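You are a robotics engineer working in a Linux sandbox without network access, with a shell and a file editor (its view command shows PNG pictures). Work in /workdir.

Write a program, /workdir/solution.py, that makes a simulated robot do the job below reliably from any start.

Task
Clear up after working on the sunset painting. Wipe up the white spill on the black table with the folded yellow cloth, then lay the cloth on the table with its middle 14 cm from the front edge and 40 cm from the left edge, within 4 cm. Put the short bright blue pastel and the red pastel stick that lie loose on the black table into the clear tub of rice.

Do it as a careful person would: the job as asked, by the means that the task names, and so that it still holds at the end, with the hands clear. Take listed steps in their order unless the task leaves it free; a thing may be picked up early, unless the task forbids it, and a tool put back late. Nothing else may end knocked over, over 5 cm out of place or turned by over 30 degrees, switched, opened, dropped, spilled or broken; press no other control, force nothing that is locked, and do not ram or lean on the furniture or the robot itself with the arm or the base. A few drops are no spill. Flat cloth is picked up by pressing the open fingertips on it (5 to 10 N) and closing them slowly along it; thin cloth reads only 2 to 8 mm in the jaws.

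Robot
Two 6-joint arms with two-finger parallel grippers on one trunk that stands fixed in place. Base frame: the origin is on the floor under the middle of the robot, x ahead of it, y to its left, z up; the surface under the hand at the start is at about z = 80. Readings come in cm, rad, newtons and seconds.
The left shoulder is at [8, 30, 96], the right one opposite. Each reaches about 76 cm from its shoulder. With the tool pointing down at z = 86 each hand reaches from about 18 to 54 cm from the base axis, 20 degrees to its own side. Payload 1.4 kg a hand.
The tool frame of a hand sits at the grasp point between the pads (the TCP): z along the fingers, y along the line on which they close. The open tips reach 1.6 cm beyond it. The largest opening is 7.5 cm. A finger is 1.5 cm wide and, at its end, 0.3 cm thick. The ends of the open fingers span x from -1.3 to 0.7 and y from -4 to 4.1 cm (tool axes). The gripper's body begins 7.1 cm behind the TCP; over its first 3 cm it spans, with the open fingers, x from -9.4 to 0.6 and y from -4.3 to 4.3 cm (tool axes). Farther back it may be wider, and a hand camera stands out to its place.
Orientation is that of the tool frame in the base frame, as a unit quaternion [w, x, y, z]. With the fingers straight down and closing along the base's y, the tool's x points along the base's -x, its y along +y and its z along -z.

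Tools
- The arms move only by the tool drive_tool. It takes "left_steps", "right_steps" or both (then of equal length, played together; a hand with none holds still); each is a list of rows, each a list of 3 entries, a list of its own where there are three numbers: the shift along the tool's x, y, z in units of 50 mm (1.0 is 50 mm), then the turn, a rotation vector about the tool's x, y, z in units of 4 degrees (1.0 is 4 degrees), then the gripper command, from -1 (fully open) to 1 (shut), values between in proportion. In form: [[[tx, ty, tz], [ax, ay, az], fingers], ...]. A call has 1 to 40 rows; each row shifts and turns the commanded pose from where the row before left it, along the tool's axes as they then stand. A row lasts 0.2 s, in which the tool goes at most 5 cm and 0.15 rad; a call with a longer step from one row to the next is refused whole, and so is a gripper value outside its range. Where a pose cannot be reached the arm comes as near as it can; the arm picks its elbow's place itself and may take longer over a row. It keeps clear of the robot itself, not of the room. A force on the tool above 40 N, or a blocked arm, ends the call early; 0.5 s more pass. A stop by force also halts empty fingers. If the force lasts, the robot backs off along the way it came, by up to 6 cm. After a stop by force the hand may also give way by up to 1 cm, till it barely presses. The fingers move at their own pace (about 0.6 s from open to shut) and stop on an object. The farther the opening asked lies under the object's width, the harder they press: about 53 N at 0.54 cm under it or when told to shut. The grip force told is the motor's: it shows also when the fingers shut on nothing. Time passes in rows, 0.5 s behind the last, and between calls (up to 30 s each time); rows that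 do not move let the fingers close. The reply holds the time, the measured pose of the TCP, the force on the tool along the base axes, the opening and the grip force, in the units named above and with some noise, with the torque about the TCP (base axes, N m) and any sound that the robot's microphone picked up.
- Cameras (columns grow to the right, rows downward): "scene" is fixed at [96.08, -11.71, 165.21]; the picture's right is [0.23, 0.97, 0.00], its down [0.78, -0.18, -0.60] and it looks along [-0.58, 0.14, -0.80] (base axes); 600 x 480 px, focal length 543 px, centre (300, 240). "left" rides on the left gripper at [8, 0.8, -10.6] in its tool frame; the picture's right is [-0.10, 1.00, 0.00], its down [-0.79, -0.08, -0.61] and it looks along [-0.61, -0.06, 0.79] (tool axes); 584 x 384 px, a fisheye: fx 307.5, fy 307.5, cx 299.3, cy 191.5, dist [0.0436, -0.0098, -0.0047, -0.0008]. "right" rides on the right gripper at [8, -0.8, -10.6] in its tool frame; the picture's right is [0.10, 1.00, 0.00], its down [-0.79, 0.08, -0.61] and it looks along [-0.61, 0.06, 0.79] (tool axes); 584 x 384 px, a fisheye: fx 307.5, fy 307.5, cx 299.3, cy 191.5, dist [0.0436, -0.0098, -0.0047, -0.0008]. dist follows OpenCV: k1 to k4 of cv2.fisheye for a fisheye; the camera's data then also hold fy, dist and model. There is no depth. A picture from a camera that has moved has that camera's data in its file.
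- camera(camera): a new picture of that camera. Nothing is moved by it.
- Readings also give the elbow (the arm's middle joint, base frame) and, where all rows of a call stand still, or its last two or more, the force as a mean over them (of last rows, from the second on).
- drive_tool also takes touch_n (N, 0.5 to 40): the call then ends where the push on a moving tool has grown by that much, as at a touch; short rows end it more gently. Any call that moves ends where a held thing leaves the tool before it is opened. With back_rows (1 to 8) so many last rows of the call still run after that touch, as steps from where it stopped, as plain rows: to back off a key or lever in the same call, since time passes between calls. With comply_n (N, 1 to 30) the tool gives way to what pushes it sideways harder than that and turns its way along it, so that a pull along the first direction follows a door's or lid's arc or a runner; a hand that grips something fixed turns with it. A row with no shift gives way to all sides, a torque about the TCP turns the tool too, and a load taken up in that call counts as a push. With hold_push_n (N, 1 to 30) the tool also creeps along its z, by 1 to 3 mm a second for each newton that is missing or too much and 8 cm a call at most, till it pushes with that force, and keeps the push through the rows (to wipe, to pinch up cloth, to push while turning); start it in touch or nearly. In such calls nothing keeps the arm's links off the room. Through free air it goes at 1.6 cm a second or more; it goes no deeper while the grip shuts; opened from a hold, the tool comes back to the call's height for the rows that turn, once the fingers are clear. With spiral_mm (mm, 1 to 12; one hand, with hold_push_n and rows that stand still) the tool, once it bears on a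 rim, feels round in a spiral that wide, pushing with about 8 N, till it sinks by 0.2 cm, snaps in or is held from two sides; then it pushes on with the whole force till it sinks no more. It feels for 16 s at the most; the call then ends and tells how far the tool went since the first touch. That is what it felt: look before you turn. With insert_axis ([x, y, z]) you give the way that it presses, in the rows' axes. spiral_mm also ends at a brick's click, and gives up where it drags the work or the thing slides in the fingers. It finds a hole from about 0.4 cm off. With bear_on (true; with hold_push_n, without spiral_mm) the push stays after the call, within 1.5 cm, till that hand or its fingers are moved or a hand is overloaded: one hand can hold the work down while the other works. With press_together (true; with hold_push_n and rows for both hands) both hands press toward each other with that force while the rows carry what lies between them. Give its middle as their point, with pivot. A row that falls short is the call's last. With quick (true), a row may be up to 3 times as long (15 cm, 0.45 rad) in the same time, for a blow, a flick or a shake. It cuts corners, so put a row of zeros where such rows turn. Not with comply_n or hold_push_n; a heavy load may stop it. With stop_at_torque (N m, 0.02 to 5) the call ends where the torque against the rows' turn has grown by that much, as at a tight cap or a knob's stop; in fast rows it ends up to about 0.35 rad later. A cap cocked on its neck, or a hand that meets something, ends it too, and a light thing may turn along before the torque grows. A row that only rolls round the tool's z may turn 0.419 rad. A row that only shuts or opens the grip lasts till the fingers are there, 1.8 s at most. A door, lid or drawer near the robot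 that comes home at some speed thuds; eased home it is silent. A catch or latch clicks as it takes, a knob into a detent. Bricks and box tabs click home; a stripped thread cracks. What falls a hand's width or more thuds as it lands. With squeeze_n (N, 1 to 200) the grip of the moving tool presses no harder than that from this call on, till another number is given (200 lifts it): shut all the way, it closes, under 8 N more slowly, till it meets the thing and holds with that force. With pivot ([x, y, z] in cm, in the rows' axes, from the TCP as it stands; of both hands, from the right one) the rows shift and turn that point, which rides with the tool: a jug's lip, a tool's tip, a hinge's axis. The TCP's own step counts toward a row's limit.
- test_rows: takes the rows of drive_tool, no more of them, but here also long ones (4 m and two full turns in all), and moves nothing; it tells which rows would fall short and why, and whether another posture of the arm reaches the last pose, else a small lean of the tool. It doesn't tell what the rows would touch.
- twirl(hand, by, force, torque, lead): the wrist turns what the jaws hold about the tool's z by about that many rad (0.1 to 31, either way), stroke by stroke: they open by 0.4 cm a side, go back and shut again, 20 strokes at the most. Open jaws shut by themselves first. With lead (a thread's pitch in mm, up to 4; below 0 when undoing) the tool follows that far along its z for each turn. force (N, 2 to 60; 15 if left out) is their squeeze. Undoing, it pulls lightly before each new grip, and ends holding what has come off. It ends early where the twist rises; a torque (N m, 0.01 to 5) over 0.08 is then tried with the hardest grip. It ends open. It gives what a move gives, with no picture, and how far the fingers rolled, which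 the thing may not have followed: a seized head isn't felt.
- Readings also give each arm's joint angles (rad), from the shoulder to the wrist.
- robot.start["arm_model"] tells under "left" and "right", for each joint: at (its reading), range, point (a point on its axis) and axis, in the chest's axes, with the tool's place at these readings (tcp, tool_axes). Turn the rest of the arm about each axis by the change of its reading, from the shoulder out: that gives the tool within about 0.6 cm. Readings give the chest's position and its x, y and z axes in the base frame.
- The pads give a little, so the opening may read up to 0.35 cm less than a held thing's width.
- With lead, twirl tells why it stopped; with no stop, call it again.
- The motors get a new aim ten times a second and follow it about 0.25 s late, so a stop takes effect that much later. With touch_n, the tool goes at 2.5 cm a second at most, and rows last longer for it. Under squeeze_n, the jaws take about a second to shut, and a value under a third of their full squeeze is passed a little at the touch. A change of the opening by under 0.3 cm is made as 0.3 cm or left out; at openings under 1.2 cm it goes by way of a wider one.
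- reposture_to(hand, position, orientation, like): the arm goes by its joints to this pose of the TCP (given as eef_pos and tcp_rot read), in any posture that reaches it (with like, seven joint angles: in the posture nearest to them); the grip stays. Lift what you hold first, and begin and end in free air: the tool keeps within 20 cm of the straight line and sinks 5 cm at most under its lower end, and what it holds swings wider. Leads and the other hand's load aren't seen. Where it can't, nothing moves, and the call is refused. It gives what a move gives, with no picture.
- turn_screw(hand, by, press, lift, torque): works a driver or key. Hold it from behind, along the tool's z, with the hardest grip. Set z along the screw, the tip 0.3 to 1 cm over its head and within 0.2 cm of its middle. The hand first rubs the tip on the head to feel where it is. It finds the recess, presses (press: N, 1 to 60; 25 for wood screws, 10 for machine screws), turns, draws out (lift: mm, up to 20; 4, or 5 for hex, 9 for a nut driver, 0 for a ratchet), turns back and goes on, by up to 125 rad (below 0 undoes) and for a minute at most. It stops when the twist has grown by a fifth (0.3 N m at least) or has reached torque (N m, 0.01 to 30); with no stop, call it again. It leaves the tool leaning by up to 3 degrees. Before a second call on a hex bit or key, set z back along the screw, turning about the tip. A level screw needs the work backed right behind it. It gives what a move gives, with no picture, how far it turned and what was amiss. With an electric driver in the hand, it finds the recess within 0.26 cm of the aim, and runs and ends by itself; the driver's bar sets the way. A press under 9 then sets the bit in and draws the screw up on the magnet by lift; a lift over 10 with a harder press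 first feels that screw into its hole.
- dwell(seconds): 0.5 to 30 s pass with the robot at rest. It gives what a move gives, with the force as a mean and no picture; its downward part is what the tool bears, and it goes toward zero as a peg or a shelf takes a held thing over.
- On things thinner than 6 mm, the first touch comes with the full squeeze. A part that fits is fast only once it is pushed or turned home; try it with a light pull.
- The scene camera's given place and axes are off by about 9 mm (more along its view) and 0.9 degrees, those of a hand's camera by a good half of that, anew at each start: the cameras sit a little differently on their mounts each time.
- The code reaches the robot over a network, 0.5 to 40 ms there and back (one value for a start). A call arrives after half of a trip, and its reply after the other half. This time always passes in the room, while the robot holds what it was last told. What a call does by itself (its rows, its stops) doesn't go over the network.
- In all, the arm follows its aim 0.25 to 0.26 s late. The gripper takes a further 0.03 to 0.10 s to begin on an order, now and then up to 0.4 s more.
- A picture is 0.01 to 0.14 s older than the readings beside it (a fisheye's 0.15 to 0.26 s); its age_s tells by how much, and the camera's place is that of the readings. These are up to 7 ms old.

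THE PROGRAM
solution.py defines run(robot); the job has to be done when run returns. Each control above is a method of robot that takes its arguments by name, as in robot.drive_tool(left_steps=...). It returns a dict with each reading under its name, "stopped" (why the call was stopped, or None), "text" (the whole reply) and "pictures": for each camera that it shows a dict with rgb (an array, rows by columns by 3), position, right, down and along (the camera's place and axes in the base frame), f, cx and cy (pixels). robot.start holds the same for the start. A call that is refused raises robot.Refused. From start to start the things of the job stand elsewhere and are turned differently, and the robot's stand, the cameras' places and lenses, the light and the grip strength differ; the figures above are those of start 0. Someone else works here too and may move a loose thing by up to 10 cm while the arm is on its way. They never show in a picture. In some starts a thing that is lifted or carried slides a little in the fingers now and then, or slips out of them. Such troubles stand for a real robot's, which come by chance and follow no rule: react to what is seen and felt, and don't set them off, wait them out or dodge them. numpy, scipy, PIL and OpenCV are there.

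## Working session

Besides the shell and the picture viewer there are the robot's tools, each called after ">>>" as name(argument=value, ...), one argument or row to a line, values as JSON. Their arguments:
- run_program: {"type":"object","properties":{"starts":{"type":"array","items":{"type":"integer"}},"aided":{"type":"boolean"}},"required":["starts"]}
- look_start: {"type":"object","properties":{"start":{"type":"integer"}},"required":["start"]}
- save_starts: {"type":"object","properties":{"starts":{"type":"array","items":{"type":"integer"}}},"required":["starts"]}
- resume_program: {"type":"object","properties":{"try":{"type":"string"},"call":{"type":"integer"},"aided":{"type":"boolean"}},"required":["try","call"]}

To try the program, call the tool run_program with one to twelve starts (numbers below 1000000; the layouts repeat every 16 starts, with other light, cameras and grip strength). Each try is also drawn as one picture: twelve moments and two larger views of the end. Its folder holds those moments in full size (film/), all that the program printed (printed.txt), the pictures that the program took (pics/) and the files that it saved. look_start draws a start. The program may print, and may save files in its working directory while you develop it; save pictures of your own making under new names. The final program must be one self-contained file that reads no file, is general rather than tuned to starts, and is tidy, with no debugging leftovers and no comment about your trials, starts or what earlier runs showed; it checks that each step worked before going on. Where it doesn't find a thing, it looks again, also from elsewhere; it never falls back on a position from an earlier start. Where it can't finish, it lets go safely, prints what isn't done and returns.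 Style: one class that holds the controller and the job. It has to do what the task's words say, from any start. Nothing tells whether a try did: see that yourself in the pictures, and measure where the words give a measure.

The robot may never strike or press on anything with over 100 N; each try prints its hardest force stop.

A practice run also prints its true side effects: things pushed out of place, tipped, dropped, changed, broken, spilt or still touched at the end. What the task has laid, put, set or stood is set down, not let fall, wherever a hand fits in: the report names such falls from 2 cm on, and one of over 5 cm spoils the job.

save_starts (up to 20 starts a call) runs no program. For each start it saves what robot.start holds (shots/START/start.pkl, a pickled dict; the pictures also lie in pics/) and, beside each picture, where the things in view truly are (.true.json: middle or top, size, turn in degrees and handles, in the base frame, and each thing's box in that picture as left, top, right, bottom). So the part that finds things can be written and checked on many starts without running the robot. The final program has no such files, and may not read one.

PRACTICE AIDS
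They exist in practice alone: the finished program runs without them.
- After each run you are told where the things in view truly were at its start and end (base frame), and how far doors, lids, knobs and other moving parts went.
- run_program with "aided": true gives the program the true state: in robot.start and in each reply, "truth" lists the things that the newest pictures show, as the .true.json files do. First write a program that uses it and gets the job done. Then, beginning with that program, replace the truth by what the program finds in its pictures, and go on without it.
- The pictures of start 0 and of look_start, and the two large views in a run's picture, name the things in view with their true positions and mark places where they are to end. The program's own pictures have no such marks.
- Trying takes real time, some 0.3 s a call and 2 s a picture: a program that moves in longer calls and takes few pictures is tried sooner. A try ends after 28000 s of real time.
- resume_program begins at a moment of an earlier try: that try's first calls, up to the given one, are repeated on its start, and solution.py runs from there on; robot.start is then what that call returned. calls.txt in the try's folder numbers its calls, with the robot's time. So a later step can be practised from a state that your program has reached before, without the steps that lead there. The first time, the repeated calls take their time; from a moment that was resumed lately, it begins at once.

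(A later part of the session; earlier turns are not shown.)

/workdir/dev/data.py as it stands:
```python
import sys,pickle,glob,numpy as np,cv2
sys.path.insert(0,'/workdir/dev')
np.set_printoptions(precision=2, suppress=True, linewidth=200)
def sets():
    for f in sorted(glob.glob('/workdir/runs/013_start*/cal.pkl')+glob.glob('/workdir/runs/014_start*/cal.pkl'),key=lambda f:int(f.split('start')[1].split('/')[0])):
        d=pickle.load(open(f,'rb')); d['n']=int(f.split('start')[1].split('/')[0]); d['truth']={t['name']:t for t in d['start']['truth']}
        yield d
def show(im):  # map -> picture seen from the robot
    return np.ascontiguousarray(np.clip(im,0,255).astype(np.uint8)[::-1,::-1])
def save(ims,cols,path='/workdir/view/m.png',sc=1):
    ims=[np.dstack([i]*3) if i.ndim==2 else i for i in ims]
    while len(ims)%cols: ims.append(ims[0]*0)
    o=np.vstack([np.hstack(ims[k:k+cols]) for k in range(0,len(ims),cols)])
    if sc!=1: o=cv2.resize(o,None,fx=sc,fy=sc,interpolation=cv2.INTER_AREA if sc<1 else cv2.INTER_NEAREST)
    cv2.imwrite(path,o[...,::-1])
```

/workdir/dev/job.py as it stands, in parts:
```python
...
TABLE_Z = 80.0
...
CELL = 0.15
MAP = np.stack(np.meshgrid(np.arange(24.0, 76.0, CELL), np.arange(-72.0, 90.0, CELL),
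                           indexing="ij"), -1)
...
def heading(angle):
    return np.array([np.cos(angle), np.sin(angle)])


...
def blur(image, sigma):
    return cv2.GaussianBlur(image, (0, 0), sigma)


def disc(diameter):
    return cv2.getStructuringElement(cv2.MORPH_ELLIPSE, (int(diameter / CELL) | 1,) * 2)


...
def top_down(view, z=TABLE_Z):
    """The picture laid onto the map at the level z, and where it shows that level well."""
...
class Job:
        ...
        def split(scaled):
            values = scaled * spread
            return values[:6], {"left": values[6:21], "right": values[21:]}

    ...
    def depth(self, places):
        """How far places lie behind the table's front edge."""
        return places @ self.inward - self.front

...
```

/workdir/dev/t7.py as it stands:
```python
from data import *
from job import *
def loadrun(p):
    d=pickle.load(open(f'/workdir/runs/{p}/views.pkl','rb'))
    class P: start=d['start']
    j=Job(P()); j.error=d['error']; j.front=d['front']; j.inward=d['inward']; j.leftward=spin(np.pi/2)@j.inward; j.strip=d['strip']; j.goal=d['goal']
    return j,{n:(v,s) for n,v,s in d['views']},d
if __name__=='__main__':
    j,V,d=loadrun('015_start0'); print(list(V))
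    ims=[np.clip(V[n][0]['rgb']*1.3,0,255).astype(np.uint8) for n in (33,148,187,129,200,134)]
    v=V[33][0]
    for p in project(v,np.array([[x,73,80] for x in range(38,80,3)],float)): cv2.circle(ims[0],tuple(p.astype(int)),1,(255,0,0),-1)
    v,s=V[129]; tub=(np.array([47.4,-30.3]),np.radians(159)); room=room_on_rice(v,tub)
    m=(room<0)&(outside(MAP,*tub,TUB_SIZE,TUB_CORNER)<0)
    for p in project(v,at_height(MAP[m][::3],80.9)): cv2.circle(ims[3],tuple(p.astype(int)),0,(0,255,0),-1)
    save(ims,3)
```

>>> run_program(
  starts=[4800,12817,25602,33331,51204,70005,99206,123463,240008,365305,500010,777003],
  aided=false,
)

```text
start 4800: the program ran to its end; ended at 335 s after 203 calls; force stops 0; side effects: none; picture: runs/022_start4800/film.png
truly, at the start (base frame, cm): folded cleaning cloth middle [48.8, 29.3, 81.0], turned -176.0 degrees; work table top [81.5, 4.6, 80.0], turned -90.0 degrees; cobalt pastel middle [40.7, -12.4, 80.6], turned -100.0 degrees; rice tub middle [47.4, -30.0, 82.6], turned -21.0 degrees; scarlet pastel middle [53.5, -11.7, 80.6], turned 172.0 degrees; lavender pastel middle [41.6, -30.3, 80.8], turned -12.0 degrees; terracotta pastel middle [40.5, -32.6, 80.9], turned -12.0 degrees; pale green pastel middle [42.0, -31.4, 80.9], turned -9.0 degrees; yellow pastel middle [43.4, -30.2, 80.9], turned -60.0 degrees; pink pastel middle [43.6, -28.1, 80.9], turned -27.0 degrees; brown pastel middle [44.3, -34.0, 81.1], turned -39.0 degrees; red pastel middle [45.1, -32.7, 80.9], turned -37.0 degrees; orange pastel middle [46.3, -30.9, 80.9], turned -179.0 degrees; vermilion pastel middle [47.2, -33.0, 80.9], turned -41.0 degrees; mauve pastel middle [46.0, -25.3, 80.9], turned -68.0 degrees; slate grey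 pastel middle [49.8, -29.4, 81.1], turned -14.0 degrees
truly, at the end (base frame, cm): folded cleaning cloth middle [53.1, 33.3, 81.0], turned -176.0 degrees; work table top [81.5, 4.6, 80.0], turned -90.0 degrees; cobalt pastel middle [42.7, -25.1, 81.7], turned 105.0 degrees; rice tub middle [47.3, -30.1, 82.6], turned -22.0 degrees; scarlet pastel middle [46.5, -27.9, 81.9], turned -176.0 degrees; terracotta pastel middle [40.3, -32.6, 80.9], turned -12.0 degrees; pale green pastel middle [41.8, -31.5, 80.9], turned -10.0 degrees; lavender pastel middle [41.4, -30.4, 80.8], turned -13.0 degrees; brown pastel middle [44.2, -34.1, 81.1], turned -39.0 degrees; yellow pastel middle [43.2, -30.2, 80.9], turned -61.0 degrees; red pastel middle [45.0, -32.8, 80.9], turned -37.0 degrees; pink pastel middle [43.5, -28.2, 80.9], turned -27.0 degrees; orange pastel middle [46.1, -31.0, 80.9], turned -179.0 degrees; vermilion pastel middle [47.0, -33.0, 80.9], turned -41.0 degrees; mauve pastel middle [45.9, -25.3, 80.9], turned -69.0 degrees; violet pastel middle [49.9, -32.3, 80.8], turned -67.0 degrees
The spill is gone, the cloth lies at its place and both pastels are in the tub.

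start 12817: the program ran to its end; ended at 289 s after 189 calls; force stops 0; side effects: none; picture: runs/022_start12817/film.png
truly, at the start (base frame, cm): folded cleaning cloth middle [47.3, 31.0, 81.0], turned 33.0 degrees; work table top [76.5, 4.6, 80.0], turned -90.0 degrees; cobalt pastel middle [48.6, -9.6, 80.6], turned 125.0 degrees; rice tub middle [47.0, -34.0, 82.6], turned -15.0 degrees; scarlet pastel middle [56.5, -7.6, 80.6], turned 138.0 degrees; pink pastel middle [43.1, -32.5, 80.9], turned -20.0 degrees; lavender pastel middle [41.2, -35.0, 80.8], turned -6.0 degrees; mauve pastel middle [45.1, -29.5, 80.9], turned -62.0 degrees; yellow pastel middle [43.0, -34.6, 80.9], turned -54.0 degrees; pale green pastel middle [41.7, -36.0, 80.9], turned -3.0 degrees; terracotta pastel middle [40.4, -37.3, 80.9], turned -5.0 degrees; peach pastel middle [46.6, -28.3, 80.9], turned -52.0 degrees; orange pastel middle [46.0, -35.0, 80.9], turned -173.0 degrees; tangerine pastel middle [48.0, -30.0, 80.8], turned -52.0 degrees; red pastel middle [45.0, -36.9, 80.9], turned -31.0 degrees; brown pastel middle [44.3, -38.3, 81.1], turned -33.0 degrees
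truly, at the end (base frame, cm): folded cleaning cloth middle [48.1, 32.6, 81.0], turned 36.0 degrees; work table top [76.5, 4.6, 80.0], turned -90.0 degrees; cobalt pastel middle [41.3, -29.1, 81.5], turned 162.0 degrees; rice tub middle [46.9, -33.9, 82.6], turned -16.0 degrees; scarlet pastel middle [45.0, -31.4, 81.5], turned 178.0 degrees; terracotta pastel middle [40.3, -37.2, 80.9], turned -5.0 degrees; lavender pastel middle [41.1, -35.0, 80.8], turned -9.0 degrees; pale green pastel middle [41.6, -36.0, 80.9], turned 0.0 degrees; yellow pastel middle [42.9, -34.7, 80.9], turned -48.0 degrees; pink pastel middle [42.6, -32.7, 80.9], turned -22.0 degrees; brown pastel middle [44.2, -38.3, 81.1], turned -33.0 degrees; red pastel middle [44.9, -36.9, 80.9], turned -30.0 degrees; orange pastel middle [45.9, -35.1, 80.9], turned -173.0 degrees; vermilion pastel middle [47.0, -36.9, 80.9], turned -35.0 degrees; mauve pastel middle [45.2, -29.0, 80.9], turned -46.0 degrees; peach pastel middle [46.6, -28.2, 80.9], turned -51.0 degrees
The spill is gone, the cloth lies at its place and both pastels are in the tub.

start 25602: the program ran to its end; ended at 378 s after 257 calls; force stops 0; side effects: none; picture: runs/022_start25602/film.png
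truly, at the start (base frame, cm): folded cleaning cloth middle [46.9, 18.6, 81.0], turned 46.0 degrees; work table top [81.5, -0.4, 80.0], turned -90.0 degrees; cobalt pastel middle [47.8, -3.3, 80.6], turned 85.0 degrees; rice tub middle [48.4, -40.3, 82.6], turned 73.0 degrees; scarlet pastel middle [54.3, -15.2, 80.6], turned -29.0 degrees; indigo pastel middle [45.6, -35.3, 81.0], turned 23.0 degrees; navy pastel middle [48.4, -33.4, 80.9], turned 19.0 degrees; tangerine pastel middle [44.5, -39.2, 80.8], turned 36.0 degrees; peach pastel middle [42.7, -40.5, 80.9], turned 37.0 degrees; slate grey pastel middle [47.6, -38.0, 81.1], turned 81.0 degrees; aubergine pastel middle [49.9, -34.4, 80.9], turned 24.0 degrees; mauve pastel middle [43.8, -42.1, 80.9], turned 26.0 degrees; violet pastel middle [50.4, -37.5, 80.8], turned 27.0 degrees; black pastel middle [52.8, -33.2, 81.0], turned 23.0 degrees; deep violet pastel middle [52.3, -35.5, 81.0], turned -37.0 degrees; orange pastel middle [49.4, -41.3, 80.9], turned -85.0 degrees
truly, at the end (base frame, cm): folded cleaning cloth middle [52.9, 27.1, 81.0], turned 48.0 degrees; work table top [81.5, -0.4, 80.0], turned -90.0 degrees; cobalt pastel middle [43.7, -46.0, 81.5], turned 64.0 degrees; rice tub middle [48.4, -40.3, 82.6], turned 73.0 degrees; scarlet pastel middle [46.7, -40.7, 81.5], turned -78.0 degrees; peach pastel middle [42.6, -40.5, 80.9], turned 36.0 degrees; mauve pastel middle [43.4, -42.2, 80.9], turned 30.0 degrees; tangerine pastel middle [44.3, -39.2, 80.8], turned 36.0 degrees; indigo pastel middle [45.6, -35.3, 81.0], turned 23.0 degrees; pink pastel middle [46.9, -44.4, 80.9], turned 61.0 degrees; slate grey pastel middle [47.8, -37.9, 81.1], turned 87.0 degrees; navy pastel middle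 [48.4, -33.4, 80.9], turned 19.0 degrees; yellow pastel middle [48.9, -44.4, 80.9], turned 37.0 degrees; orange pastel middle [49.6, -41.3, 80.9], turned -87.0 degrees; aubergine pastel middle [49.9, -34.4, 80.9], turned 24.0 degrees; lavender pastel middle [49.2, -46.1, 80.8], turned 81.0 degrees
The spill is gone, the cloth lies at its place and both pastels are in the tub.

start 33331: the program ran to its end; ended at 287 s after 181 calls; force stops 0; side effects: none; picture: runs/022_start33331/film.png
truly, at the start (base frame, cm): folded cleaning cloth middle [44.6, 27.9, 81.0], turned -110.0 degrees; work table top [76.5, 9.6, 80.0], turned -90.0 degrees; cobalt pastel middle [49.3, -13.2, 80.6], turned 134.0 degrees; rice tub middle [48.6, -28.7, 82.6], turned -79.0 degrees; scarlet pastel middle [56.0, -10.5, 80.6], turned -100.0 degrees; brown pastel middle [43.5, -28.2, 81.1], turned -97.0 degrees; red pastel middle [45.1, -28.2, 80.9], turned -95.0 degrees; vermilion pastel middle [46.0, -30.1, 80.9], turned -99.0 degrees; terracotta pastel middle [42.8, -24.2, 80.9], turned -69.0 degrees; pale green pastel middle [44.5, -24.9, 80.9], turned -67.0 degrees; orange pastel middle [47.2, -28.2, 80.9], turned 123.0 degrees; yellow pastel middle [46.3, -25.4, 80.9], turned -118.0 degrees; lavender pastel middle [45.2, -23.9, 80.8], turned -70.0 degrees; violet pastel middle [48.1, -32.1, 80.8], turned -125.0 degrees; deep violet pastel middle [47.4, -34.8, 81.0], turned 171.0 degrees; pink pastel middle [48.2, -24.5, 80.9], turned -84.0 degrees
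truly, at the end (base frame, cm): folded cleaning cloth middle [47.7, 19.5, 81.0], turned -97.0 degrees; work table top [76.5, 9.6, 80.0], turned -90.0 degrees; cobalt pastel middle [49.9, -26.5, 81.4], turned 116.0 degrees; rice tub middle [48.6, -28.7, 82.6], turned -79.0 degrees; scarlet pastel middle [48.9, -29.9, 81.8], turned 113.0 degrees; brown pastel middle [43.5, -28.2, 81.1], turned -97.0 degrees; deep violet pastel middle [47.4, -34.8, 81.0], turned 171.0 degrees; vermilion pastel middle [46.0, -30.1, 80.9], turned -99.0 degrees; black pastel middle [48.0, -37.0, 81.0], turned -129.0 degrees; red pastel middle [45.1, -28.2, 80.9], turned -94.0 degrees; terracotta pastel middle [42.7, -24.2, 80.9], turned -69.0 degrees; pale green pastel middle [44.3, -24.8, 80.9], turned -67.0 degrees; violet pastel middle [48.1, -32.2, 80.8], turned -124.0 degrees; orange pastel middle [47.1, -28.3, 80.9], turned 124.0 degrees; yellow pastel middle [46.0, -25.3, 81.0], turned -117.0 degrees; aubergine pastel middle [50.0, -34.6, 80.9], turned -128.0 degrees
The spill is gone, the cloth lies at its place and both pastels are in the tub.

start 51204: the program ran to its end; ended at 341 s after 227 calls; force stops 0; side effects: none; picture: runs/022_start51204/film.png
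truly, at the start (base frame, cm): folded cleaning cloth middle [46.1, 26.5, 81.0], turned 142.0 degrees; work table top [81.5, 4.6, 80.0], turned -90.0 degrees; cobalt pastel middle [54.8, -15.0, 80.6], turned 68.0 degrees; rice tub middle [48.1, -33.4, 82.6], turned 122.0 degrees; scarlet pastel middle [55.7, -9.1, 80.6], turned -44.0 degrees; indigo pastel middle [42.5, -32.2, 81.0], turned 72.0 degrees; navy pastel middle [42.9, -28.9, 80.9], turned 68.0 degrees; aubergine pastel middle [44.7, -28.4, 80.9], turned 73.0 degrees; slate grey pastel middle [45.8, -32.5, 81.1], turned 129.0 degrees; black pastel middle [45.7, -25.4, 81.0], turned 72.0 degrees; violet pastel middle [47.3, -30.0, 80.8], turned 76.0 degrees; deep violet pastel middle [47.0, -27.3, 81.0], turned 12.0 degrees; tangerine pastel middle [44.7, -35.7, 80.8], turned 85.0 degrees; peach pastel middle [44.5, -37.8, 80.9], turned 86.0 degrees; orange pastel middle [49.5, -33.3, 80.9], turned -36.0 degrees; vermilion pastel middle [50.1, -31.2, 80.9], turned 102.0 degrees
truly, at the end (base frame, cm): folded cleaning cloth middle [53.4, 33.7, 81.0], turned 141.0 degrees; work table top [81.5, 4.6, 80.0], turned -90.0 degrees; cobalt pastel middle [47.8, -35.5, 81.4], turned -27.0 degrees; rice tub middle [48.1, -33.4, 82.6], turned 122.0 degrees; scarlet pastel middle [46.2, -31.5, 81.7], turned -43.0 degrees; indigo pastel middle [42.5, -32.2, 81.0], turned 72.0 degrees; peach pastel middle [44.4, -37.9, 80.9], turned 86.0 degrees; navy pastel middle [42.9, -28.9, 80.9], turned 68.0 degrees; mauve pastel middle [46.1, -38.6, 80.9], turned 77.0 degrees; slate grey pastel middle [45.5, -32.6, 81.1], turned 133.0 degrees; aubergine pastel middle [44.6, -28.3, 80.9], turned 69.0 degrees; violet pastel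 middle [47.3, -30.0, 80.8], turned 77.0 degrees; black pastel middle [45.7, -25.4, 81.0], turned 72.0 degrees; deep violet pastel middle [47.0, -27.3, 81.0], turned 12.0 degrees; pink pastel middle [50.1, -37.2, 80.9], turned 112.0 degrees; orange pastel middle [49.7, -33.2, 80.9], turned -36.0 degrees
The spill is gone, the cloth lies at its place and both pastels are in the tub.

start 70005: the program ran to its end; ended at 338 s after 226 calls; force stops 0; side effects: none; picture: runs/022_start70005/film.png
truly, at the start (base frame, cm): folded cleaning cloth middle [48.1, 36.8, 81.0], turned 100.0 degrees; work table top [81.5, 9.6, 80.0], turned -90.0 degrees; cobalt pastel middle [49.2, -2.6, 80.6], turned 105.0 degrees; rice tub middle [46.9, -25.7, 82.6], turned -163.0 degrees; scarlet pastel middle [54.0, -11.3, 80.6], turned -23.0 degrees; navy pastel middle [41.2, -29.6, 80.9], turned 144.0 degrees; aubergine pastel middle [41.2, -27.7, 80.9], turned 149.0 degrees; black pastel middle [38.6, -26.0, 81.0], turned 147.0 degrees; indigo pastel middle [44.3, -30.8, 81.0], turned 147.0 degrees; deep violet pastel middle [40.7, -25.2, 81.0], turned 87.0 degrees; violet pastel middle [43.4, -25.6, 80.8], turned 152.0 degrees; slate grey pastel middle [45.4, -27.7, 81.1], turned -155.0 degrees; vermilion pastel middle [45.2, -23.2, 80.9], turned 178.0 degrees; tangerine pastel middle [48.3, -29.6, 80.8], turned 161.0 degrees; orange pastel middle [47.2, -24.3, 80.9], turned 40.0 degrees; peach pastel middle [50.3, -30.3, 80.9], turned 161.0 degrees
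truly, at the end (base frame, cm): folded cleaning cloth middle [53.4, 37.9, 81.0], turned 123.0 degrees; work table top [81.5, 9.6, 80.0], turned -90.0 degrees; cobalt pastel middle [53.5, -26.2, 81.5], turned 113.0 degrees; rice tub middle [46.9, -25.7, 82.6], turned -163.0 degrees; scarlet pastel middle [48.9, -26.2, 81.6], turned 15.0 degrees; navy pastel middle [41.2, -29.6, 80.9], turned 144.0 degrees; black pastel middle [38.6, -26.0, 81.0], turned 147.0 degrees; aubergine pastel middle [41.2, -27.7, 80.9], turned 149.0 degrees; indigo pastel middle [44.3, -30.8, 81.0], turned 147.0 degrees; deep violet pastel middle [40.7, -25.2, 81.0], turned 87.0 degrees; slate grey pastel middle [45.0, -27.9, 81.1], turned -154.0 degrees; violet pastel middle [43.4, -25.6, 80.8], turned 152.0 degrees; vermilion pastel middle [45.1, -23.2, 80.9], turned 179.0 degrees; orange pastel middle [47.0, -24.1, 81.0], turned 41.0 degrees; peach pastel middle [50.3, -30.3, 80.9], turned 161.0 degrees; mauve pastel middle [50.9, -28.6, 80.9], turned 152.0 degrees
The spill is gone, the cloth lies at its place and both pastels are in the tub.

start 99206: the program ran to its end; ended at 295 s after 183 calls; force stops 0; side effects: none; picture: runs/022_start99206/film.png
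truly, at the start (base frame, cm): folded cleaning cloth middle [48.5, 29.5, 81.0], turned -64.0 degrees; work table top [81.5, -0.4, 80.0], turned -90.0 degrees; cobalt pastel middle [39.5, -10.9, 80.6], turned -5.0 degrees; rice tub middle [52.6, -39.6, 82.6], turned 117.0 degrees; scarlet pastel middle [60.7, -24.2, 80.6], turned 172.0 degrees; navy pastel middle [47.8, -34.7, 80.9], turned 64.0 degrees; indigo pastel middle [47.1, -37.9, 81.0], turned 67.0 degrees; aubergine pastel middle [49.6, -34.3, 80.9], turned 68.0 degrees; black pastel middle [50.9, -31.4, 81.0], turned 67.0 degrees; deep violet pastel middle [52.0, -33.4, 81.0], turned 7.0 degrees; slate grey pastel middle [50.4, -38.5, 81.1], turned 125.0 degrees; violet pastel middle [52.1, -36.2, 80.8], turned 71.0 degrees; peach pastel middle [48.7, -43.7, 80.9], turned 81.0 degrees; vermilion pastel middle [54.7, -37.5, 80.9], turned 98.0 degrees; orange pastel middle [54.0, -39.7, 80.9], turned -40.0 degrees; mauve pastel middle [50.5, -44.0, 80.9], turned 70.0 degrees
truly, at the end (base frame, cm): folded cleaning cloth middle [52.9, 27.9, 81.0], turned -41.0 degrees; work table top [81.5, -0.4, 80.0], turned -90.0 degrees; cobalt pastel middle [52.4, -41.8, 81.7], turned -44.0 degrees; rice tub middle [52.6, -39.6, 82.6], turned 117.0 degrees; scarlet pastel middle [52.0, -35.3, 81.7], turned -164.0 degrees; indigo pastel middle [47.1, -37.9, 81.0], turned 67.0 degrees; navy pastel middle [47.6, -34.6, 80.9], turned 71.0 degrees; peach pastel middle [48.7, -43.7, 80.9], turned 81.0 degrees; tangerine pastel middle [49.0, -41.6, 80.8], turned 81.0 degrees; aubergine pastel middle [49.4, -34.0, 81.1], turned 79.0 degrees; slate grey pastel middle [50.4, -38.5, 81.1], turned 125.0 degrees; mauve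 pastel middle [50.5, -44.1, 80.9], turned 71.0 degrees; black pastel middle [50.9, -31.4, 81.0], turned 67.0 degrees; deep violet pastel middle [52.0, -33.4, 81.0], turned 1.0 degrees; orange pastel middle [54.0, -39.6, 80.9], turned -40.0 degrees; pink pastel middle [54.2, -43.5, 80.9], turned 112.0 degrees
The spill is gone, the cloth lies at its place and both pastels are in the tub.

start 123463: the program ran to its end; ended at 332 s after 225 calls; force stops 0; side effects: none; picture: runs/022_start123463/film.png
truly, at the start (base frame, cm): folded cleaning cloth middle [52.9, 17.3, 81.0], turned -179.0 degrees; work table top [81.5, -0.4, 80.0], turned -90.0 degrees; cobalt pastel middle [46.4, -20.2, 80.6], turned -159.0 degrees; rice tub middle [49.1, -35.0, 82.6], turned 173.0 degrees; scarlet pastel middle [57.2, -12.3, 80.6], turned 11.0 degrees; black pastel middle [41.4, -31.8, 81.0], turned 123.0 degrees; deep violet pastel middle [43.7, -32.0, 81.0], turned 63.0 degrees; aubergine pastel middle [43.1, -34.5, 80.9], turned 124.0 degrees; navy pastel middle [42.3, -36.2, 80.9], turned 119.0 degrees; violet pastel middle [46.0, -33.5, 80.8], turned 127.0 degrees; vermilion pastel middle [48.6, -32.1, 80.9], turned 153.0 degrees; slate grey pastel middle [46.9, -36.2, 81.1], turned -180.0 degrees; indigo pastel middle [44.6, -38.6, 81.0], turned 123.0 degrees; orange pastel middle [50.0, -33.8, 80.9], turned 15.0 degrees; red pastel middle [50.7, -31.8, 80.9], turned 157.0 degrees; brown pastel middle [51.1, -30.3, 81.1], turned 155.0 degrees
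truly, at the end (base frame, cm): folded cleaning cloth middle [53.3, 28.6, 81.0], turned -177.0 degrees; work table top [81.5, -0.4, 80.0], turned -90.0 degrees; cobalt pastel middle [55.5, -38.4, 81.6], turned -93.0 degrees; rice tub middle [49.1, -35.0, 82.6], turned 173.0 degrees; scarlet pastel middle [51.9, -37.4, 81.5], turned -14.0 degrees; navy pastel middle [42.3, -36.2, 80.9], turned 119.0 degrees; black pastel middle [41.4, -31.8, 81.0], turned 123.0 degrees; aubergine pastel middle [43.1, -34.5, 80.9], turned 124.0 degrees; indigo pastel middle [44.6, -38.6, 81.0], turned 123.0 degrees; deep violet pastel middle [43.7, -32.0, 81.0], turned 63.0 degrees; violet pastel middle [46.0, -33.5, 80.8], turned 127.0 degrees; slate grey pastel middle [46.9, -36.2, 81.1], turned -180.0 degrees; tangerine pastel middle [48.7, -39.1, 80.8], turned 135.0 degrees; vermilion pastel middle [48.6, -32.1, 80.9], turned 153.0 degrees; peach pastel middle [50.2, -40.7, 80.9], turned 138.0 degrees; orange pastel middle [50.0, -33.8, 80.9], turned 15.0 degrees
The spill is gone, the cloth lies at its place and both pastels are in the tub.

start 240008: the program ran to its end; ended at 284 s after 182 calls; force stops 0; side effects: none; picture: runs/022_start240008/film.png
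truly, at the start (base frame, cm): folded cleaning cloth middle [45.7, 21.6, 81.0], turned -64.0 degrees; work table top [76.5, -0.4, 80.0], turned -90.0 degrees; cobalt pastel middle [49.5, -26.4, 80.6], turned -106.0 degrees; rice tub middle [44.7, -45.7, 82.6], turned -67.0 degrees; scarlet pastel middle [51.3, -19.9, 80.6], turned -153.0 degrees; lavender pastel middle [40.3, -41.8, 80.8], turned -57.0 degrees; pink pastel middle [43.4, -41.7, 80.9], turned -72.0 degrees; terracotta pastel middle [38.0, -42.6, 80.9], turned -57.0 degrees; pale green pastel middle [39.8, -42.9, 80.9], turned -54.0 degrees; yellow pastel middle [41.8, -43.0, 80.9], turned -105.0 degrees; mauve pastel middle [47.1, -41.4, 80.9], turned -113.0 degrees; peach pastel middle [48.9, -41.8, 80.9], turned -103.0 degrees; red pastel middle [41.2, -46.0, 80.9], turned -82.0 degrees; orange pastel middle [43.3, -45.6, 80.9], turned 136.0 degrees; brown pastel middle [39.7, -46.4, 81.1], turned -84.0 degrees; tangerine pastel middle [48.4, -44.0, 80.8], turned -103.0 degrees
truly, at the end (base frame, cm): folded cleaning cloth middle [47.8, 27.5, 81.0], turned -45.0 degrees; work table top [76.5, -0.4, 80.0], turned -90.0 degrees; cobalt pastel middle [44.3, -38.6, 81.5], turned 112.0 degrees; rice tub middle [44.7, -45.7, 82.6], turned -67.0 degrees; scarlet pastel middle [45.3, -43.8, 81.6], turned 119.0 degrees; terracotta pastel middle [38.0, -42.6, 80.9], turned -57.0 degrees; pale green pastel middle [39.8, -42.8, 80.9], turned -54.0 degrees; lavender pastel middle [40.3, -41.8, 80.8], turned -57.0 degrees; brown pastel middle [39.6, -46.4, 81.1], turned -84.0 degrees; yellow pastel middle [41.7, -43.0, 80.9], turned -105.0 degrees; red pastel middle [41.1, -46.0, 80.9], turned -82.0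 degrees; pink pastel middle [43.4, -41.8, 80.9], turned -71.0 degrees; orange pastel middle [43.1, -45.7, 81.0], turned 135.0 degrees; vermilion pastel middle [42.4, -47.7, 80.9], turned -84.0 degrees; mauve pastel middle [47.2, -41.3, 80.9], turned -110.0 degrees; violet pastel middle [45.0, -49.2, 80.8], turned -112.0 degrees
The spill is gone, the cloth lies at its place and both pastels are in the tub.

start 365305: the program ran to its end; ended at 369 s after 240 calls; force stops 0; side effects: none; picture: runs/022_start365305/film.png
truly, at the start (base frame, cm): folded cleaning cloth middle [52.2, 24.3, 81.0], turned -22.0 degrees; work table top [81.5, -0.4, 80.0], turned -90.0 degrees; cobalt pastel middle [39.0, -17.6, 80.6], turned -85.0 degrees; rice tub middle [49.8, -42.1, 82.6], turned -157.0 degrees; scarlet pastel middle [55.7, -12.3, 80.6], turned 26.0 degrees; brown pastel middle [49.2, -37.0, 81.1], turned -174.0 degrees; vermilion pastel middle [47.9, -39.8, 80.9], turned -176.0 degrees; deep violet pastel middle [43.6, -42.3, 81.0], turned 93.0 degrees; red pastel middle [49.5, -38.6, 80.9], turned -172.0 degrees; black pastel middle [41.5, -43.3, 81.0], turned 153.0 degrees; violet pastel middle [46.3, -42.4, 80.8], turned 157.0 degrees; terracotta pastel middle [52.9, -35.4, 80.9], turned -147.0 degrees; orange pastel middle [49.9, -40.7, 80.9], turned 46.0 degrees; pale green pastel middle [52.6, -37.2, 80.9], turned -144.0 degrees; aubergine pastel middle [44.3, -44.7, 80.9], turned 154.0 degrees; yellow pastel middle [52.5, -39.2, 80.9], turned 165.0 degrees
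truly, at the end (base frame, cm): folded cleaning cloth middle [52.6, 27.8, 81.0], turned -29.0 degrees; work table top [81.5, -0.4, 80.0], turned -90.0 degrees; cobalt pastel middle [56.8, -41.6, 81.6], turned 112.0 degrees; rice tub middle [49.8, -42.1, 82.6], turned -157.0 degrees; scarlet pastel middle [51.2, -42.6, 81.7], turned -5.0 degrees; black pastel middle [41.5, -43.3, 81.0], turned 153.0 degrees; deep violet pastel middle [43.6, -42.3, 81.0], turned 93.0 degrees; aubergine pastel middle [44.3, -44.7, 80.9], turned 154.0 degrees; navy pastel middle [44.6, -46.6, 80.9], turned 150.0 degrees; violet pastel middle [46.3, -42.4, 80.8], turned 158.0 degrees; vermilion pastel middle [47.9, -39.8, 80.9], turned -176.0 degrees; slate grey pastel middle [48.5, -44.4, 81.1], turned -151.0 degrees; brown pastel middle [49.2, -37.1, 81.1], turned -174.0 degrees; indigo pastel middle [47.8, -47.4, 81.0], turned 153.0 degrees; red pastel middle [49.5, -38.5, 80.9], turned -171.0 degrees; orange pastel middle [49.9, -40.5, 80.9], turned 44.0 degrees
The spill is gone, the cloth lies at its place and both pastels are in the tub.

start 500010: the program ran to its end; ended at 305 s after 192 calls; force stops 0; side effects: none; picture: runs/022_start500010/film.png
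truly, at the start (base frame, cm): folded cleaning cloth middle [53.2, 32.6, 81.0], turned -127.0 degrees; work table top [81.5, 4.6, 80.0], turned -90.0 degrees; cobalt pastel middle [39.9, -20.4, 80.6], turned -162.0 degrees; rice tub middle [51.2, -37.5, 82.6], turned 160.0 degrees; scarlet pastel middle [46.7, -14.0, 80.6], turned -143.0 degrees; black pastel middle [44.3, -32.7, 81.0], turned 110.0 degrees; deep violet pastel middle [46.6, -33.4, 81.0], turned 50.0 degrees; aubergine pastel middle [45.4, -35.7, 80.9], turned 112.0 degrees; navy pastel middle [44.3, -37.2, 80.9], turned 107.0 degrees; violet pastel middle [48.5, -35.4, 80.8], turned 115.0 degrees; indigo pastel middle [46.1, -40.0, 81.0], turned 110.0 degrees; slate grey pastel middle [48.8, -38.2, 81.1], turned 168.0 degrees; vermilion pastel middle [51.3, -34.5, 80.9], turned 141.0 degrees; orange pastel middle [52.3, -36.6, 80.9], turned 3.0 degrees; red pastel middle [53.4, -34.7, 80.9], turned 145.0 degrees; brown pastel middle [54.2, -33.4, 81.1], turned 143.0 degrees
truly, at the end (base frame, cm): folded cleaning cloth middle [53.1, 32.5, 81.0], turned -131.0 degrees; work table top [81.5, 4.6, 80.0], turned -90.0 degrees; cobalt pastel middle [55.5, -41.4, 81.5], turned -178.0 degrees; rice tub middle [51.2, -37.5, 82.6], turned 161.0 degrees; scarlet pastel middle [51.9, -39.8, 81.6], turned -178.0 degrees; navy pastel middle [44.3, -37.2, 80.9], turned 107.0 degrees; black pastel middle [44.3, -32.7, 81.0], turned 110.0 degrees; aubergine pastel middle [45.4, -35.7, 80.9], turned 112.0 degrees; indigo pastel middle [46.1, -40.0, 81.0], turned 110.0 degrees; deep violet pastel middle [46.6, -33.4, 81.0], turned 50.0 degrees; slate grey pastel middle [48.7, -38.2, 81.2], turned 177.0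 degrees; tangerine pastel middle [49.8, -41.5, 80.9], turned 128.0 degrees; peach pastel middle [51.1, -43.2, 80.9], turned 124.0 degrees; vermilion pastel middle [51.3, -34.5, 80.9], turned 141.0 degrees; orange pastel middle [52.3, -36.5, 80.9], turned 3.0 degrees; mauve pastel middle [52.7, -42.3, 80.9], turned 115.0 degrees
The spill is gone, the cloth lies at its place and both pastels are in the tub.

start 777003: the program ran to its end; ended at 267 s after 167 calls; force stops 0; side effects: none; picture: runs/022_start777003/film.png
truly, at the start (base frame, cm): folded cleaning cloth middle [49.3, 19.6, 81.0], turned 100.0 degrees; work table top [81.5, 4.6, 80.0], turned -90.0 degrees; cobalt pastel middle [47.5, -11.3, 80.6], turned -20.0 degrees; rice tub middle [47.7, -31.1, 82.6], turned 23.0 degrees; scarlet pastel middle [53.4, -11.1, 80.6], turned -50.0 degrees; mauve pastel middle [43.4, -28.7, 80.9], turned -24.0 degrees; pink pastel middle [43.7, -32.4, 80.9], turned 17.0 degrees; peach pastel middle [43.9, -26.8, 80.9], turned -14.0 degrees; yellow pastel middle [44.9, -34.0, 80.9], turned -16.0 degrees; lavender pastel middle [43.7, -35.4, 80.8], turned 32.0 degrees; tangerine pastel middle [46.0, -27.4, 80.8], turned -14.0 degrees; pale green pastel middle [44.8, -35.9, 80.9], turned 35.0 degrees; orange pastel middle [47.5, -32.5, 80.9], turned -135.0 degrees; terracotta pastel middle [44.5, -37.7, 80.9], turned 32.0 degrees; slate grey pastel middle [49.0, -29.0, 81.1], turned 30.0 degrees; red pastel middle [47.9, -34.6, 80.9], turned 7.0 degrees
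truly, at the end (base frame, cm): folded cleaning cloth middle [53.4, 32.5, 81.0], turned 76.0 degrees; work table top [81.5, 4.6, 80.0], turned -90.0 degrees; cobalt pastel middle [41.3, -30.4, 81.4], turned -36.0 degrees; rice tub middle [47.7, -31.1, 82.6], turned 23.0 degrees; scarlet pastel middle [46.1, -29.6, 81.7], turned 46.0 degrees; lavender pastel middle [43.7, -35.4, 80.8], turned 32.0 degrees; terracotta pastel middle [44.5, -37.7, 80.9], turned 32.0 degrees; pink pastel middle [43.6, -32.4, 81.0], turned 14.0 degrees; pale green pastel middle [44.8, -35.9, 80.9], turned 35.0 degrees; yellow pastel middle [44.9, -34.0, 80.9], turned -16.0 degrees; mauve pastel middle [42.9, -28.0, 80.9], turned -47.0 degrees; peach pastel middle [43.9, -26.8, 80.9], turned -14.0 degrees; brown pastel middle [48.3, -36.2, 81.1], turned 5.0 degrees; red pastel middle [47.9, -34.6, 80.9], turned 7.0 degrees; orange pastel middle [47.6, -32.6, 80.9], turned -135.0 degrees; tangerine pastel middle [46.0, -27.3, 80.9], turned -15.0 degrees
The spill is gone, the cloth lies at its place and both pastels are in the tub.
```

```bash
cd /workdir/runs/022_start33331; sed -n 28,42p calls.txt | cut -c1-140; ls pics | head -60 | tr '\n' ' '; cat pics/033_left.json 2>/dev/null | head -c 900
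```

```text
28 32.7 s camera
29 34.6 s drive_tool
30 34.6 s camera
31 37.5 s drive_tool
32 44.6 s drive_tool
33 44.6 s camera
34 46.0 s drive_tool
35 46.0 s camera
36 47.2 s drive_tool
37 47.2 s camera
38 56.7 s drive_tool
39 56.7 s camera
40 58.8 s drive_tool
41 58.8 s camera
42 62.2 s drive_tool
000_left.json 000_left.png 000_right.json 000_right.png 000_scene.json 000_scene.png 006_scene.json 006_scene.png 008_left.json 008_left.png 010_left.json 010_left.png 013_left.json 013_left.png 015_left.json 015_left.png 017_left.json 017_left.png 020_left.json 020_left.png 023_right.json 023_right.png 026_right.json 026_right.png 028_right.json 028_right.png 030_right.json 030_right.png 033_right.json 033_right.png 035_right.json 035_right.png 039_left.json 039_left.png 041_left.json 041_left.png 043_left.json 043_left.png 046_left.json 046_left.png 048_scene.json 048_scene.png 055_left.json 055_left.png 063_left.json 063_left.png 071_left.json 071_left.png 078_left.json 078_left.png 088_left.json 088_left.png 095_left.json 095_left.png 102_left.json 102_left.png 104_left.json 104_left.png 107_left.json 107_left.png 
```

View /workdir/runs/022_start33331/film.png

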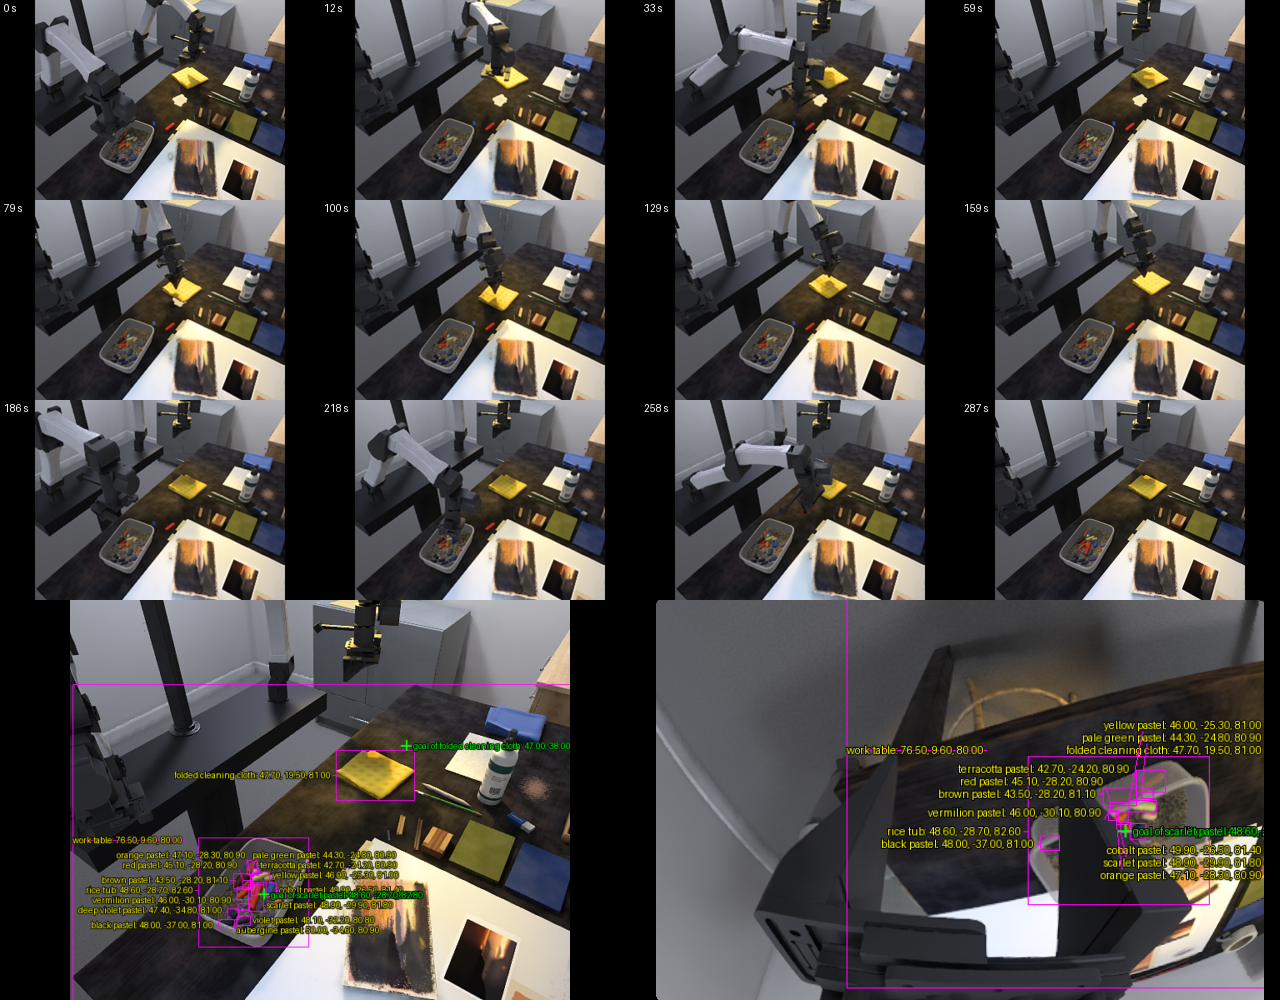

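```bash
cd /workdir/dev; cat mont.py; R=../runs/022_start33331/pics; python3 mont.py ../view/m.png 3 0.75 $R/039_left.png $R/041_left.png $R/043_left.png ../runs/020_start3/pics/033_left.png ../runs/020_start3/pics/035_left.png ../runs/020_start3/pics/037_left.png ../runs/020_start21/pics/033_left.png ../runs/020_start21/pics/035_left.png ../runs/020_start21/pics/037_left.png; cat $R/039_left.json | head -c 700
```

```text
import sys,cv2,numpy as np,glob,os
# usage: mont.py out cols scale files...
out,cols,sc=sys.argv[1],int(sys.argv[2]),float(sys.argv[3])
ims=[]
for f in sys.argv[4:]:
    im=cv2.imread(f); im=cv2.resize(im,None,fx=sc,fy=sc,interpolation=cv2.INTER_AREA if sc<1 else cv2.INTER_CUBIC)
    cv2.putText(im,os.path.basename(f)[:-4],(3,14),0,0.5,(0,0,255),1); ims.append(im)
H=max(i.shape[0] for i in ims);W=max(i.shape[1] for i in ims)
rows=(len(ims)+cols-1)//cols
o=np.zeros((H*rows,W*cols,3),np.uint8)
for k,i in enumerate(ims): o[k//cols*H:k//cols*H+i.shape[0],k%cols*W:k%cols*W+i.shape[1]]=i
cv2.imwrite(out,o)
{"position": [33.96, 43.07, 105.15], "right": [-0.9347, 0.31, -0.1736], "down": [0.0775, 0.6548, 0.7518], "along": [0.3468, 0.6893, -0.6361], "f": 307.5, "cx": 299.3, "cy": 191.5, "fy": 307.5, "dist": [0.0436, -0.0098, -0.0047, -0.0008], "model": "fisheye", "age_s": 0.208}[ WARN:0@0.034] global loadsave.cpp:275 findDecoder imread_('../runs/020_start3/pics/033_left.png'): can't open/read file: check file path/integrity
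Traceback (most recent call last):
  File "/workdir/dev/mont.py", line 6, in <module>
    im=cv2.imread(f); im=cv2.resize(im,None,fx=sc,fy=sc,interpolation=cv2.INTER_AREA if sc<1 else cv2.INTER_CUBIC)
                         ~~~~~~~~~~^^^^^^^^^^^^^^^^^^^^^^^^^^^^^^^^^^^^^^^^^^^^^^^^^^^^^^^^^^^^^^^^^^^^^^^^^^^^^^^
cv2.error: OpenCV(4.12.0) /io/opencv/modules/imgproc/src/resize.cpp:4208: error: (-215:Assertion failed) !ssize.empty() in function 'resize'
```

View /workdir/view/m.png

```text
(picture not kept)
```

```bash
cd /workdir/dev; R=../runs/022_start33331/pics; python3 mont.py ../view/m.png 3 0.75 $R/039_left.png $R/041_left.png $R/043_left.png $(ls ../runs/020_start3/pics/*_left.png | tail -3) $(ls ../runs/020_start21/pics/*_left.png | tail -3); ls ../runs/020_start3/pics/*_left.png | tail -4
```

```text
../runs/020_start3/pics/020_left.png
../runs/020_start3/pics/039_left.png
../runs/020_start3/pics/041_left.png
../runs/020_start3/pics/043_left.png
```

View /workdir/view/m.png

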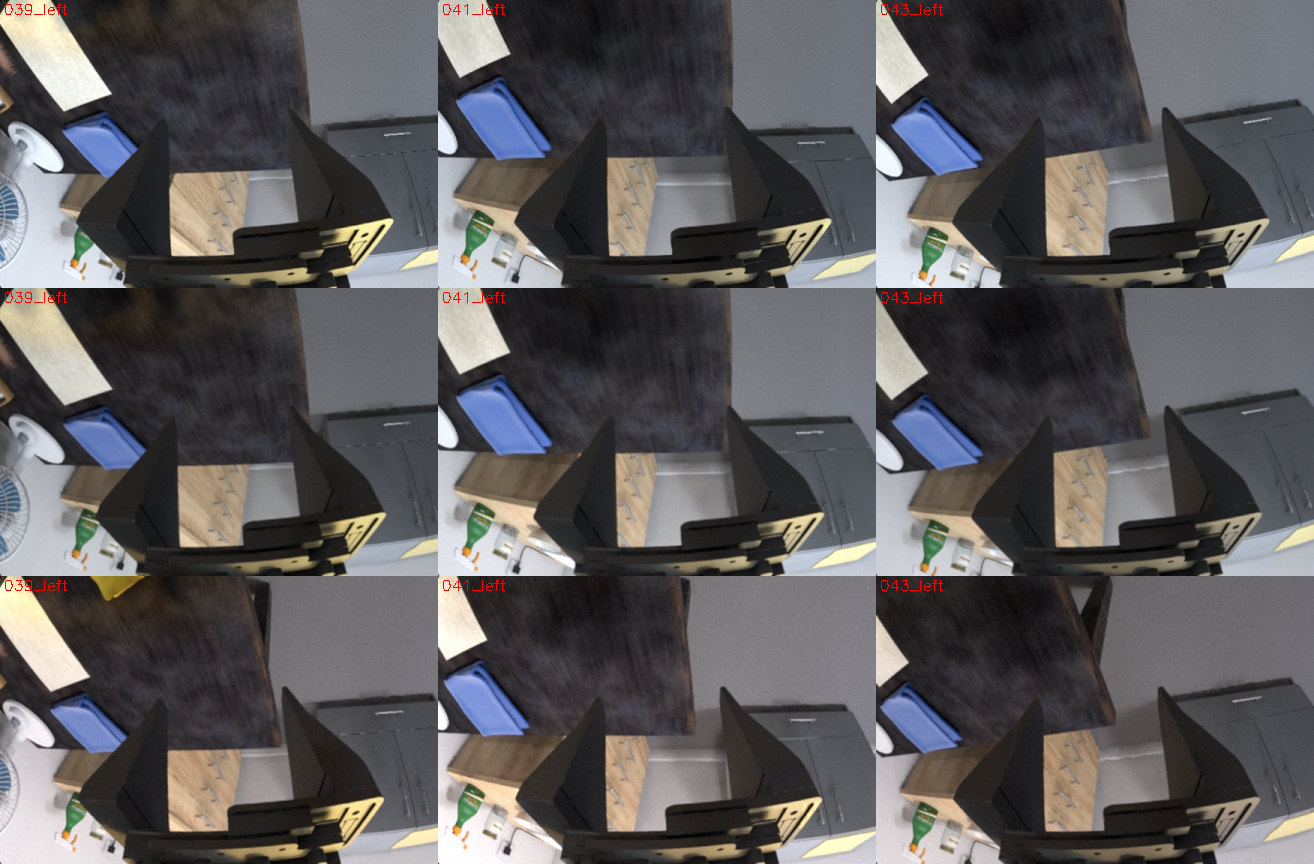

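```bash
cd /workdir/dev; cat > t20.py <<'E'
from t7 import *
def profile(views,region,angle):
    inward=heading(angle); cells=np.rint(inward*3).astype(int); ev=np.zeros(MAP.shape[:2])
    for view in views:
        image, shown = top_down(view)
        level = np.log(blur(image.mean(-1), 1) + 15)
        step = np.roll(level, cells, (0, 1)) - np.roll(level, -cells, (0, 1))
        fa = (MAP - view["position"][:2]) @ inward < 0.3 * (view["position"][2] - TABLE_Z)
        shown = cv2.erode(shown.astype(np.uint8), disc(1.8)) > 0
        ev += np.tanh(step / 0.5) * (shown & fa)
    pl,e=MAP[region],ev[region]; o=pl@inward; b=np.rint((o-o.min())/CELL).astype(int)
    s=np.convolve(np.bincount(b,e)*CELL,[.25,.5,.25],'same'); y=-(o.min()+np.arange(len(s))*CELL)
    i=s.argmax(); m=np.abs(y-y[i])>2; k=np.where(m,s,-9).argmax()
    return y[i],s[i],y[k],s[k]
if __name__=='__main__':
  ims=[]
  for r in sorted(glob.glob('/workdir/runs/02[01]_start*')):
    j,V,d=loadrun(r.split('/')[-1])
    top=[t for t in d['start']['truth'] if t['name']=='work table'][0]['top']; te=top[1]+68.4
    calls=[int(l.split()[0]) for l in open(r+'/log.txt') if ' left_edge ' in l]
    sc=[v for n,v,s in d['views'] if v['camera']=='scene'][0]
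    ang=np.arctan2(-j.leftward[1],-j.leftward[0])
    for name,reg in (('all',(j.depth(MAP)>1)&(MAP[...,1]>52)),('<24',(j.depth(MAP)>1)&(j.depth(MAP)<24)&(MAP[...,1]>52))):
        print(r.split('/')[-1].ljust(12),name,top[0],te,' | '.join('%5.1f (%4.1f) 2nd %5.1f (%4.1f)'%(a-te,b,c-te,e) for a,b,c,e in [profile([v],reg,ang) for v in [sc]+[V[n][0] for n in calls]]))
    if r.endswith('start3'):
        for v in [sc]+[V[n][0] for n in calls]:
            im,sh=top_down(v); im=im*np.where(sh,1.3,0.5)[...,None]; ims.append(show(im[:,700:]))
  save(ims,4,sc=0.85)
E
python3 t20.py
```

```text
020_start12  all 81.5 73.0   0.6 (22.4) 2nd -13.6 ( 6.5) |   0.8 (13.9) 2nd -18.3 ( 6.0) |   0.5 (10.3) 2nd  -9.0 ( 4.8) |   0.5 (11.1) 2nd  -6.3 ( 4.0)
020_start12  <24 81.5 73.0   0.6 (13.9) 2nd  -6.0 ( 2.2) |   0.8 (13.9) 2nd -19.2 ( 3.8) |   0.5 ( 8.2) 2nd  -9.0 ( 4.1) |   0.8 ( 6.6) 2nd  -6.4 ( 3.9)
020_start15  all 81.5 73.0  17.5 ( 0.0) 2nd  15.4 ( 0.0) |   1.3 (13.5) 2nd -17.1 ( 5.5) |   1.5 ( 7.4) 2nd  -8.4 ( 5.2) |   1.3 ( 9.7) 2nd  -5.7 ( 4.6)
020_start15  <24 81.5 73.0  17.4 ( 0.0) 2nd  15.3 ( 0.0) |   1.3 (13.6) 2nd -20.0 ( 3.7) |   1.3 ( 7.1) 2nd  -8.3 ( 4.3) |   1.2 ( 5.5) 2nd  -5.7 ( 4.1)
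020_start16  all 81.5 73.0 -19.1 ( 1.6) 2nd -13.9 ( 0.7) |   1.0 (13.3) 2nd -17.9 ( 5.4) |   1.1 ( 9.1) 2nd  -8.6 ( 5.0) |   1.1 (10.2) 2nd  -8.2 ( 4.2)
020_start16  <24 81.5 73.0 -19.1 ( 1.6) 2nd -13.9 ( 0.7) |   1.0 (13.3) 2nd -19.1 ( 4.2) |   0.8 ( 7.3) 2nd  -8.6 ( 4.2) |   1.0 ( 5.3) 2nd  -7.9 ( 3.8)
020_start21  all 81.5 78.0 -19.4 ( 0.1) 2nd  12.5 ( 0.0) |   1.0 (16.3) 2nd -17.6 ( 3.2) |   0.8 ( 6.3) 2nd -17.9 ( 4.7) |   1.0 ( 7.5) 2nd -13.0 ( 4.2)
020_start21  <24 81.5 78.0 -19.4 ( 0.1) 2nd  12.4 ( 0.0) |   1.0 (16.3) 2nd -20.3 ( 2.2) |   0.7 ( 7.5) 2nd -19.1 ( 3.4) |   0.8 ( 6.5) 2nd -12.8 ( 3.5)
020_start3   all 76.5 78.0 -22.4 ( 0.0) 2nd  12.5 ( 0.0) |   1.6 (17.2) 2nd -17.0 ( 6.7) | -17.2 ( 8.9) 2nd   1.1 ( 7.7) |   1.6 ( 9.6) 2nd -17.3 ( 8.1)
020_start3   <24 76.5 78.0 -22.4 ( 0.0) 2nd  12.4 ( 0.0) |   1.6 (15.7) 2nd -19.9 ( 2.4) |   1.4 (10.6) 2nd   7.1 ( 3.5) |   1.4 (10.8) 2nd -12.2 ( 4.1)
020_start38  all 81.5 68.0  22.5 ( 0.0) 2nd  20.4 ( 0.0) |   0.9 (11.7) 2nd -12.4 ( 4.2) |   0.8 (17.6) 2nd  -5.8 ( 4.3) |   0.6 (18.1) 2nd  -6.0 ( 3.8)
020_start38  <24 81.5 68.0  22.4 ( 0.0) 2nd  20.3 ( 0.0) |   0.9 (10.8) 2nd -12.4 ( 3.8) |   0.8 (11.9) 2nd  -5.8 ( 3.9) |   0.6 (10.6) 2nd  -6.0 ( 3.1)
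021_start0   all 81.5 73.0 -19.0 ( 1.7) 2nd -13.3 ( 0.3) |   1.0 (13.7) 2nd -18.1 ( 5.2) |   0.8 ( 9.6) 2nd  -8.8 ( 4.8) |   1.0 (10.3) 2nd  -8.3 ( 4.1)
021_start0   <24 81.5 73.0 -19.0 ( 1.7) 2nd -13.3 ( 0.3) |   1.0 (13.7) 2nd -19.1 ( 4.0) |   0.7 ( 7.5) 2nd  -8.8 ( 4.0) |   1.0 ( 5.8) 2nd  -7.9 ( 3.7)
021_start10  all 81.5 73.0 -20.6 ( 1.4) 2nd -17.0 ( 0.8) |   0.5 (14.6) 2nd -18.2 ( 5.7) |   0.7 ( 9.9) 2nd  -8.8 ( 5.2) |   0.7 (10.5) 2nd  -6.2 ( 4.4)
021_start10  <24 81.5 73.0 -20.6 ( 1.4) 2nd -17.0 ( 0.8) |   0.5 (14.6) 2nd -20.6 ( 3.5) |   0.7 ( 7.8) 2nd  -8.6 ( 4.9) |   0.7 ( 6.3) 2nd  -6.2 ( 3.8)
021_start5   all 81.5 78.0  13.2 ( 0.0) 2nd  11.1 ( 0.0) |   1.3 (15.6) 2nd -17.1 ( 3.4) |   1.3 ( 5.7) 2nd -17.3 ( 4.9) |   1.5 ( 6.3) 2nd -12.8 ( 4.2)
021_start5   <24 81.5 78.0  12.9 ( 0.0) 2nd  10.8 ( 0.0) |   1.2 (15.6) 2nd -19.8 ( 2.2) |   1.4 ( 7.1) 2nd -18.6 ( 3.4) |   1.2 ( 6.1) 2nd -12.3 ( 3.1)
```

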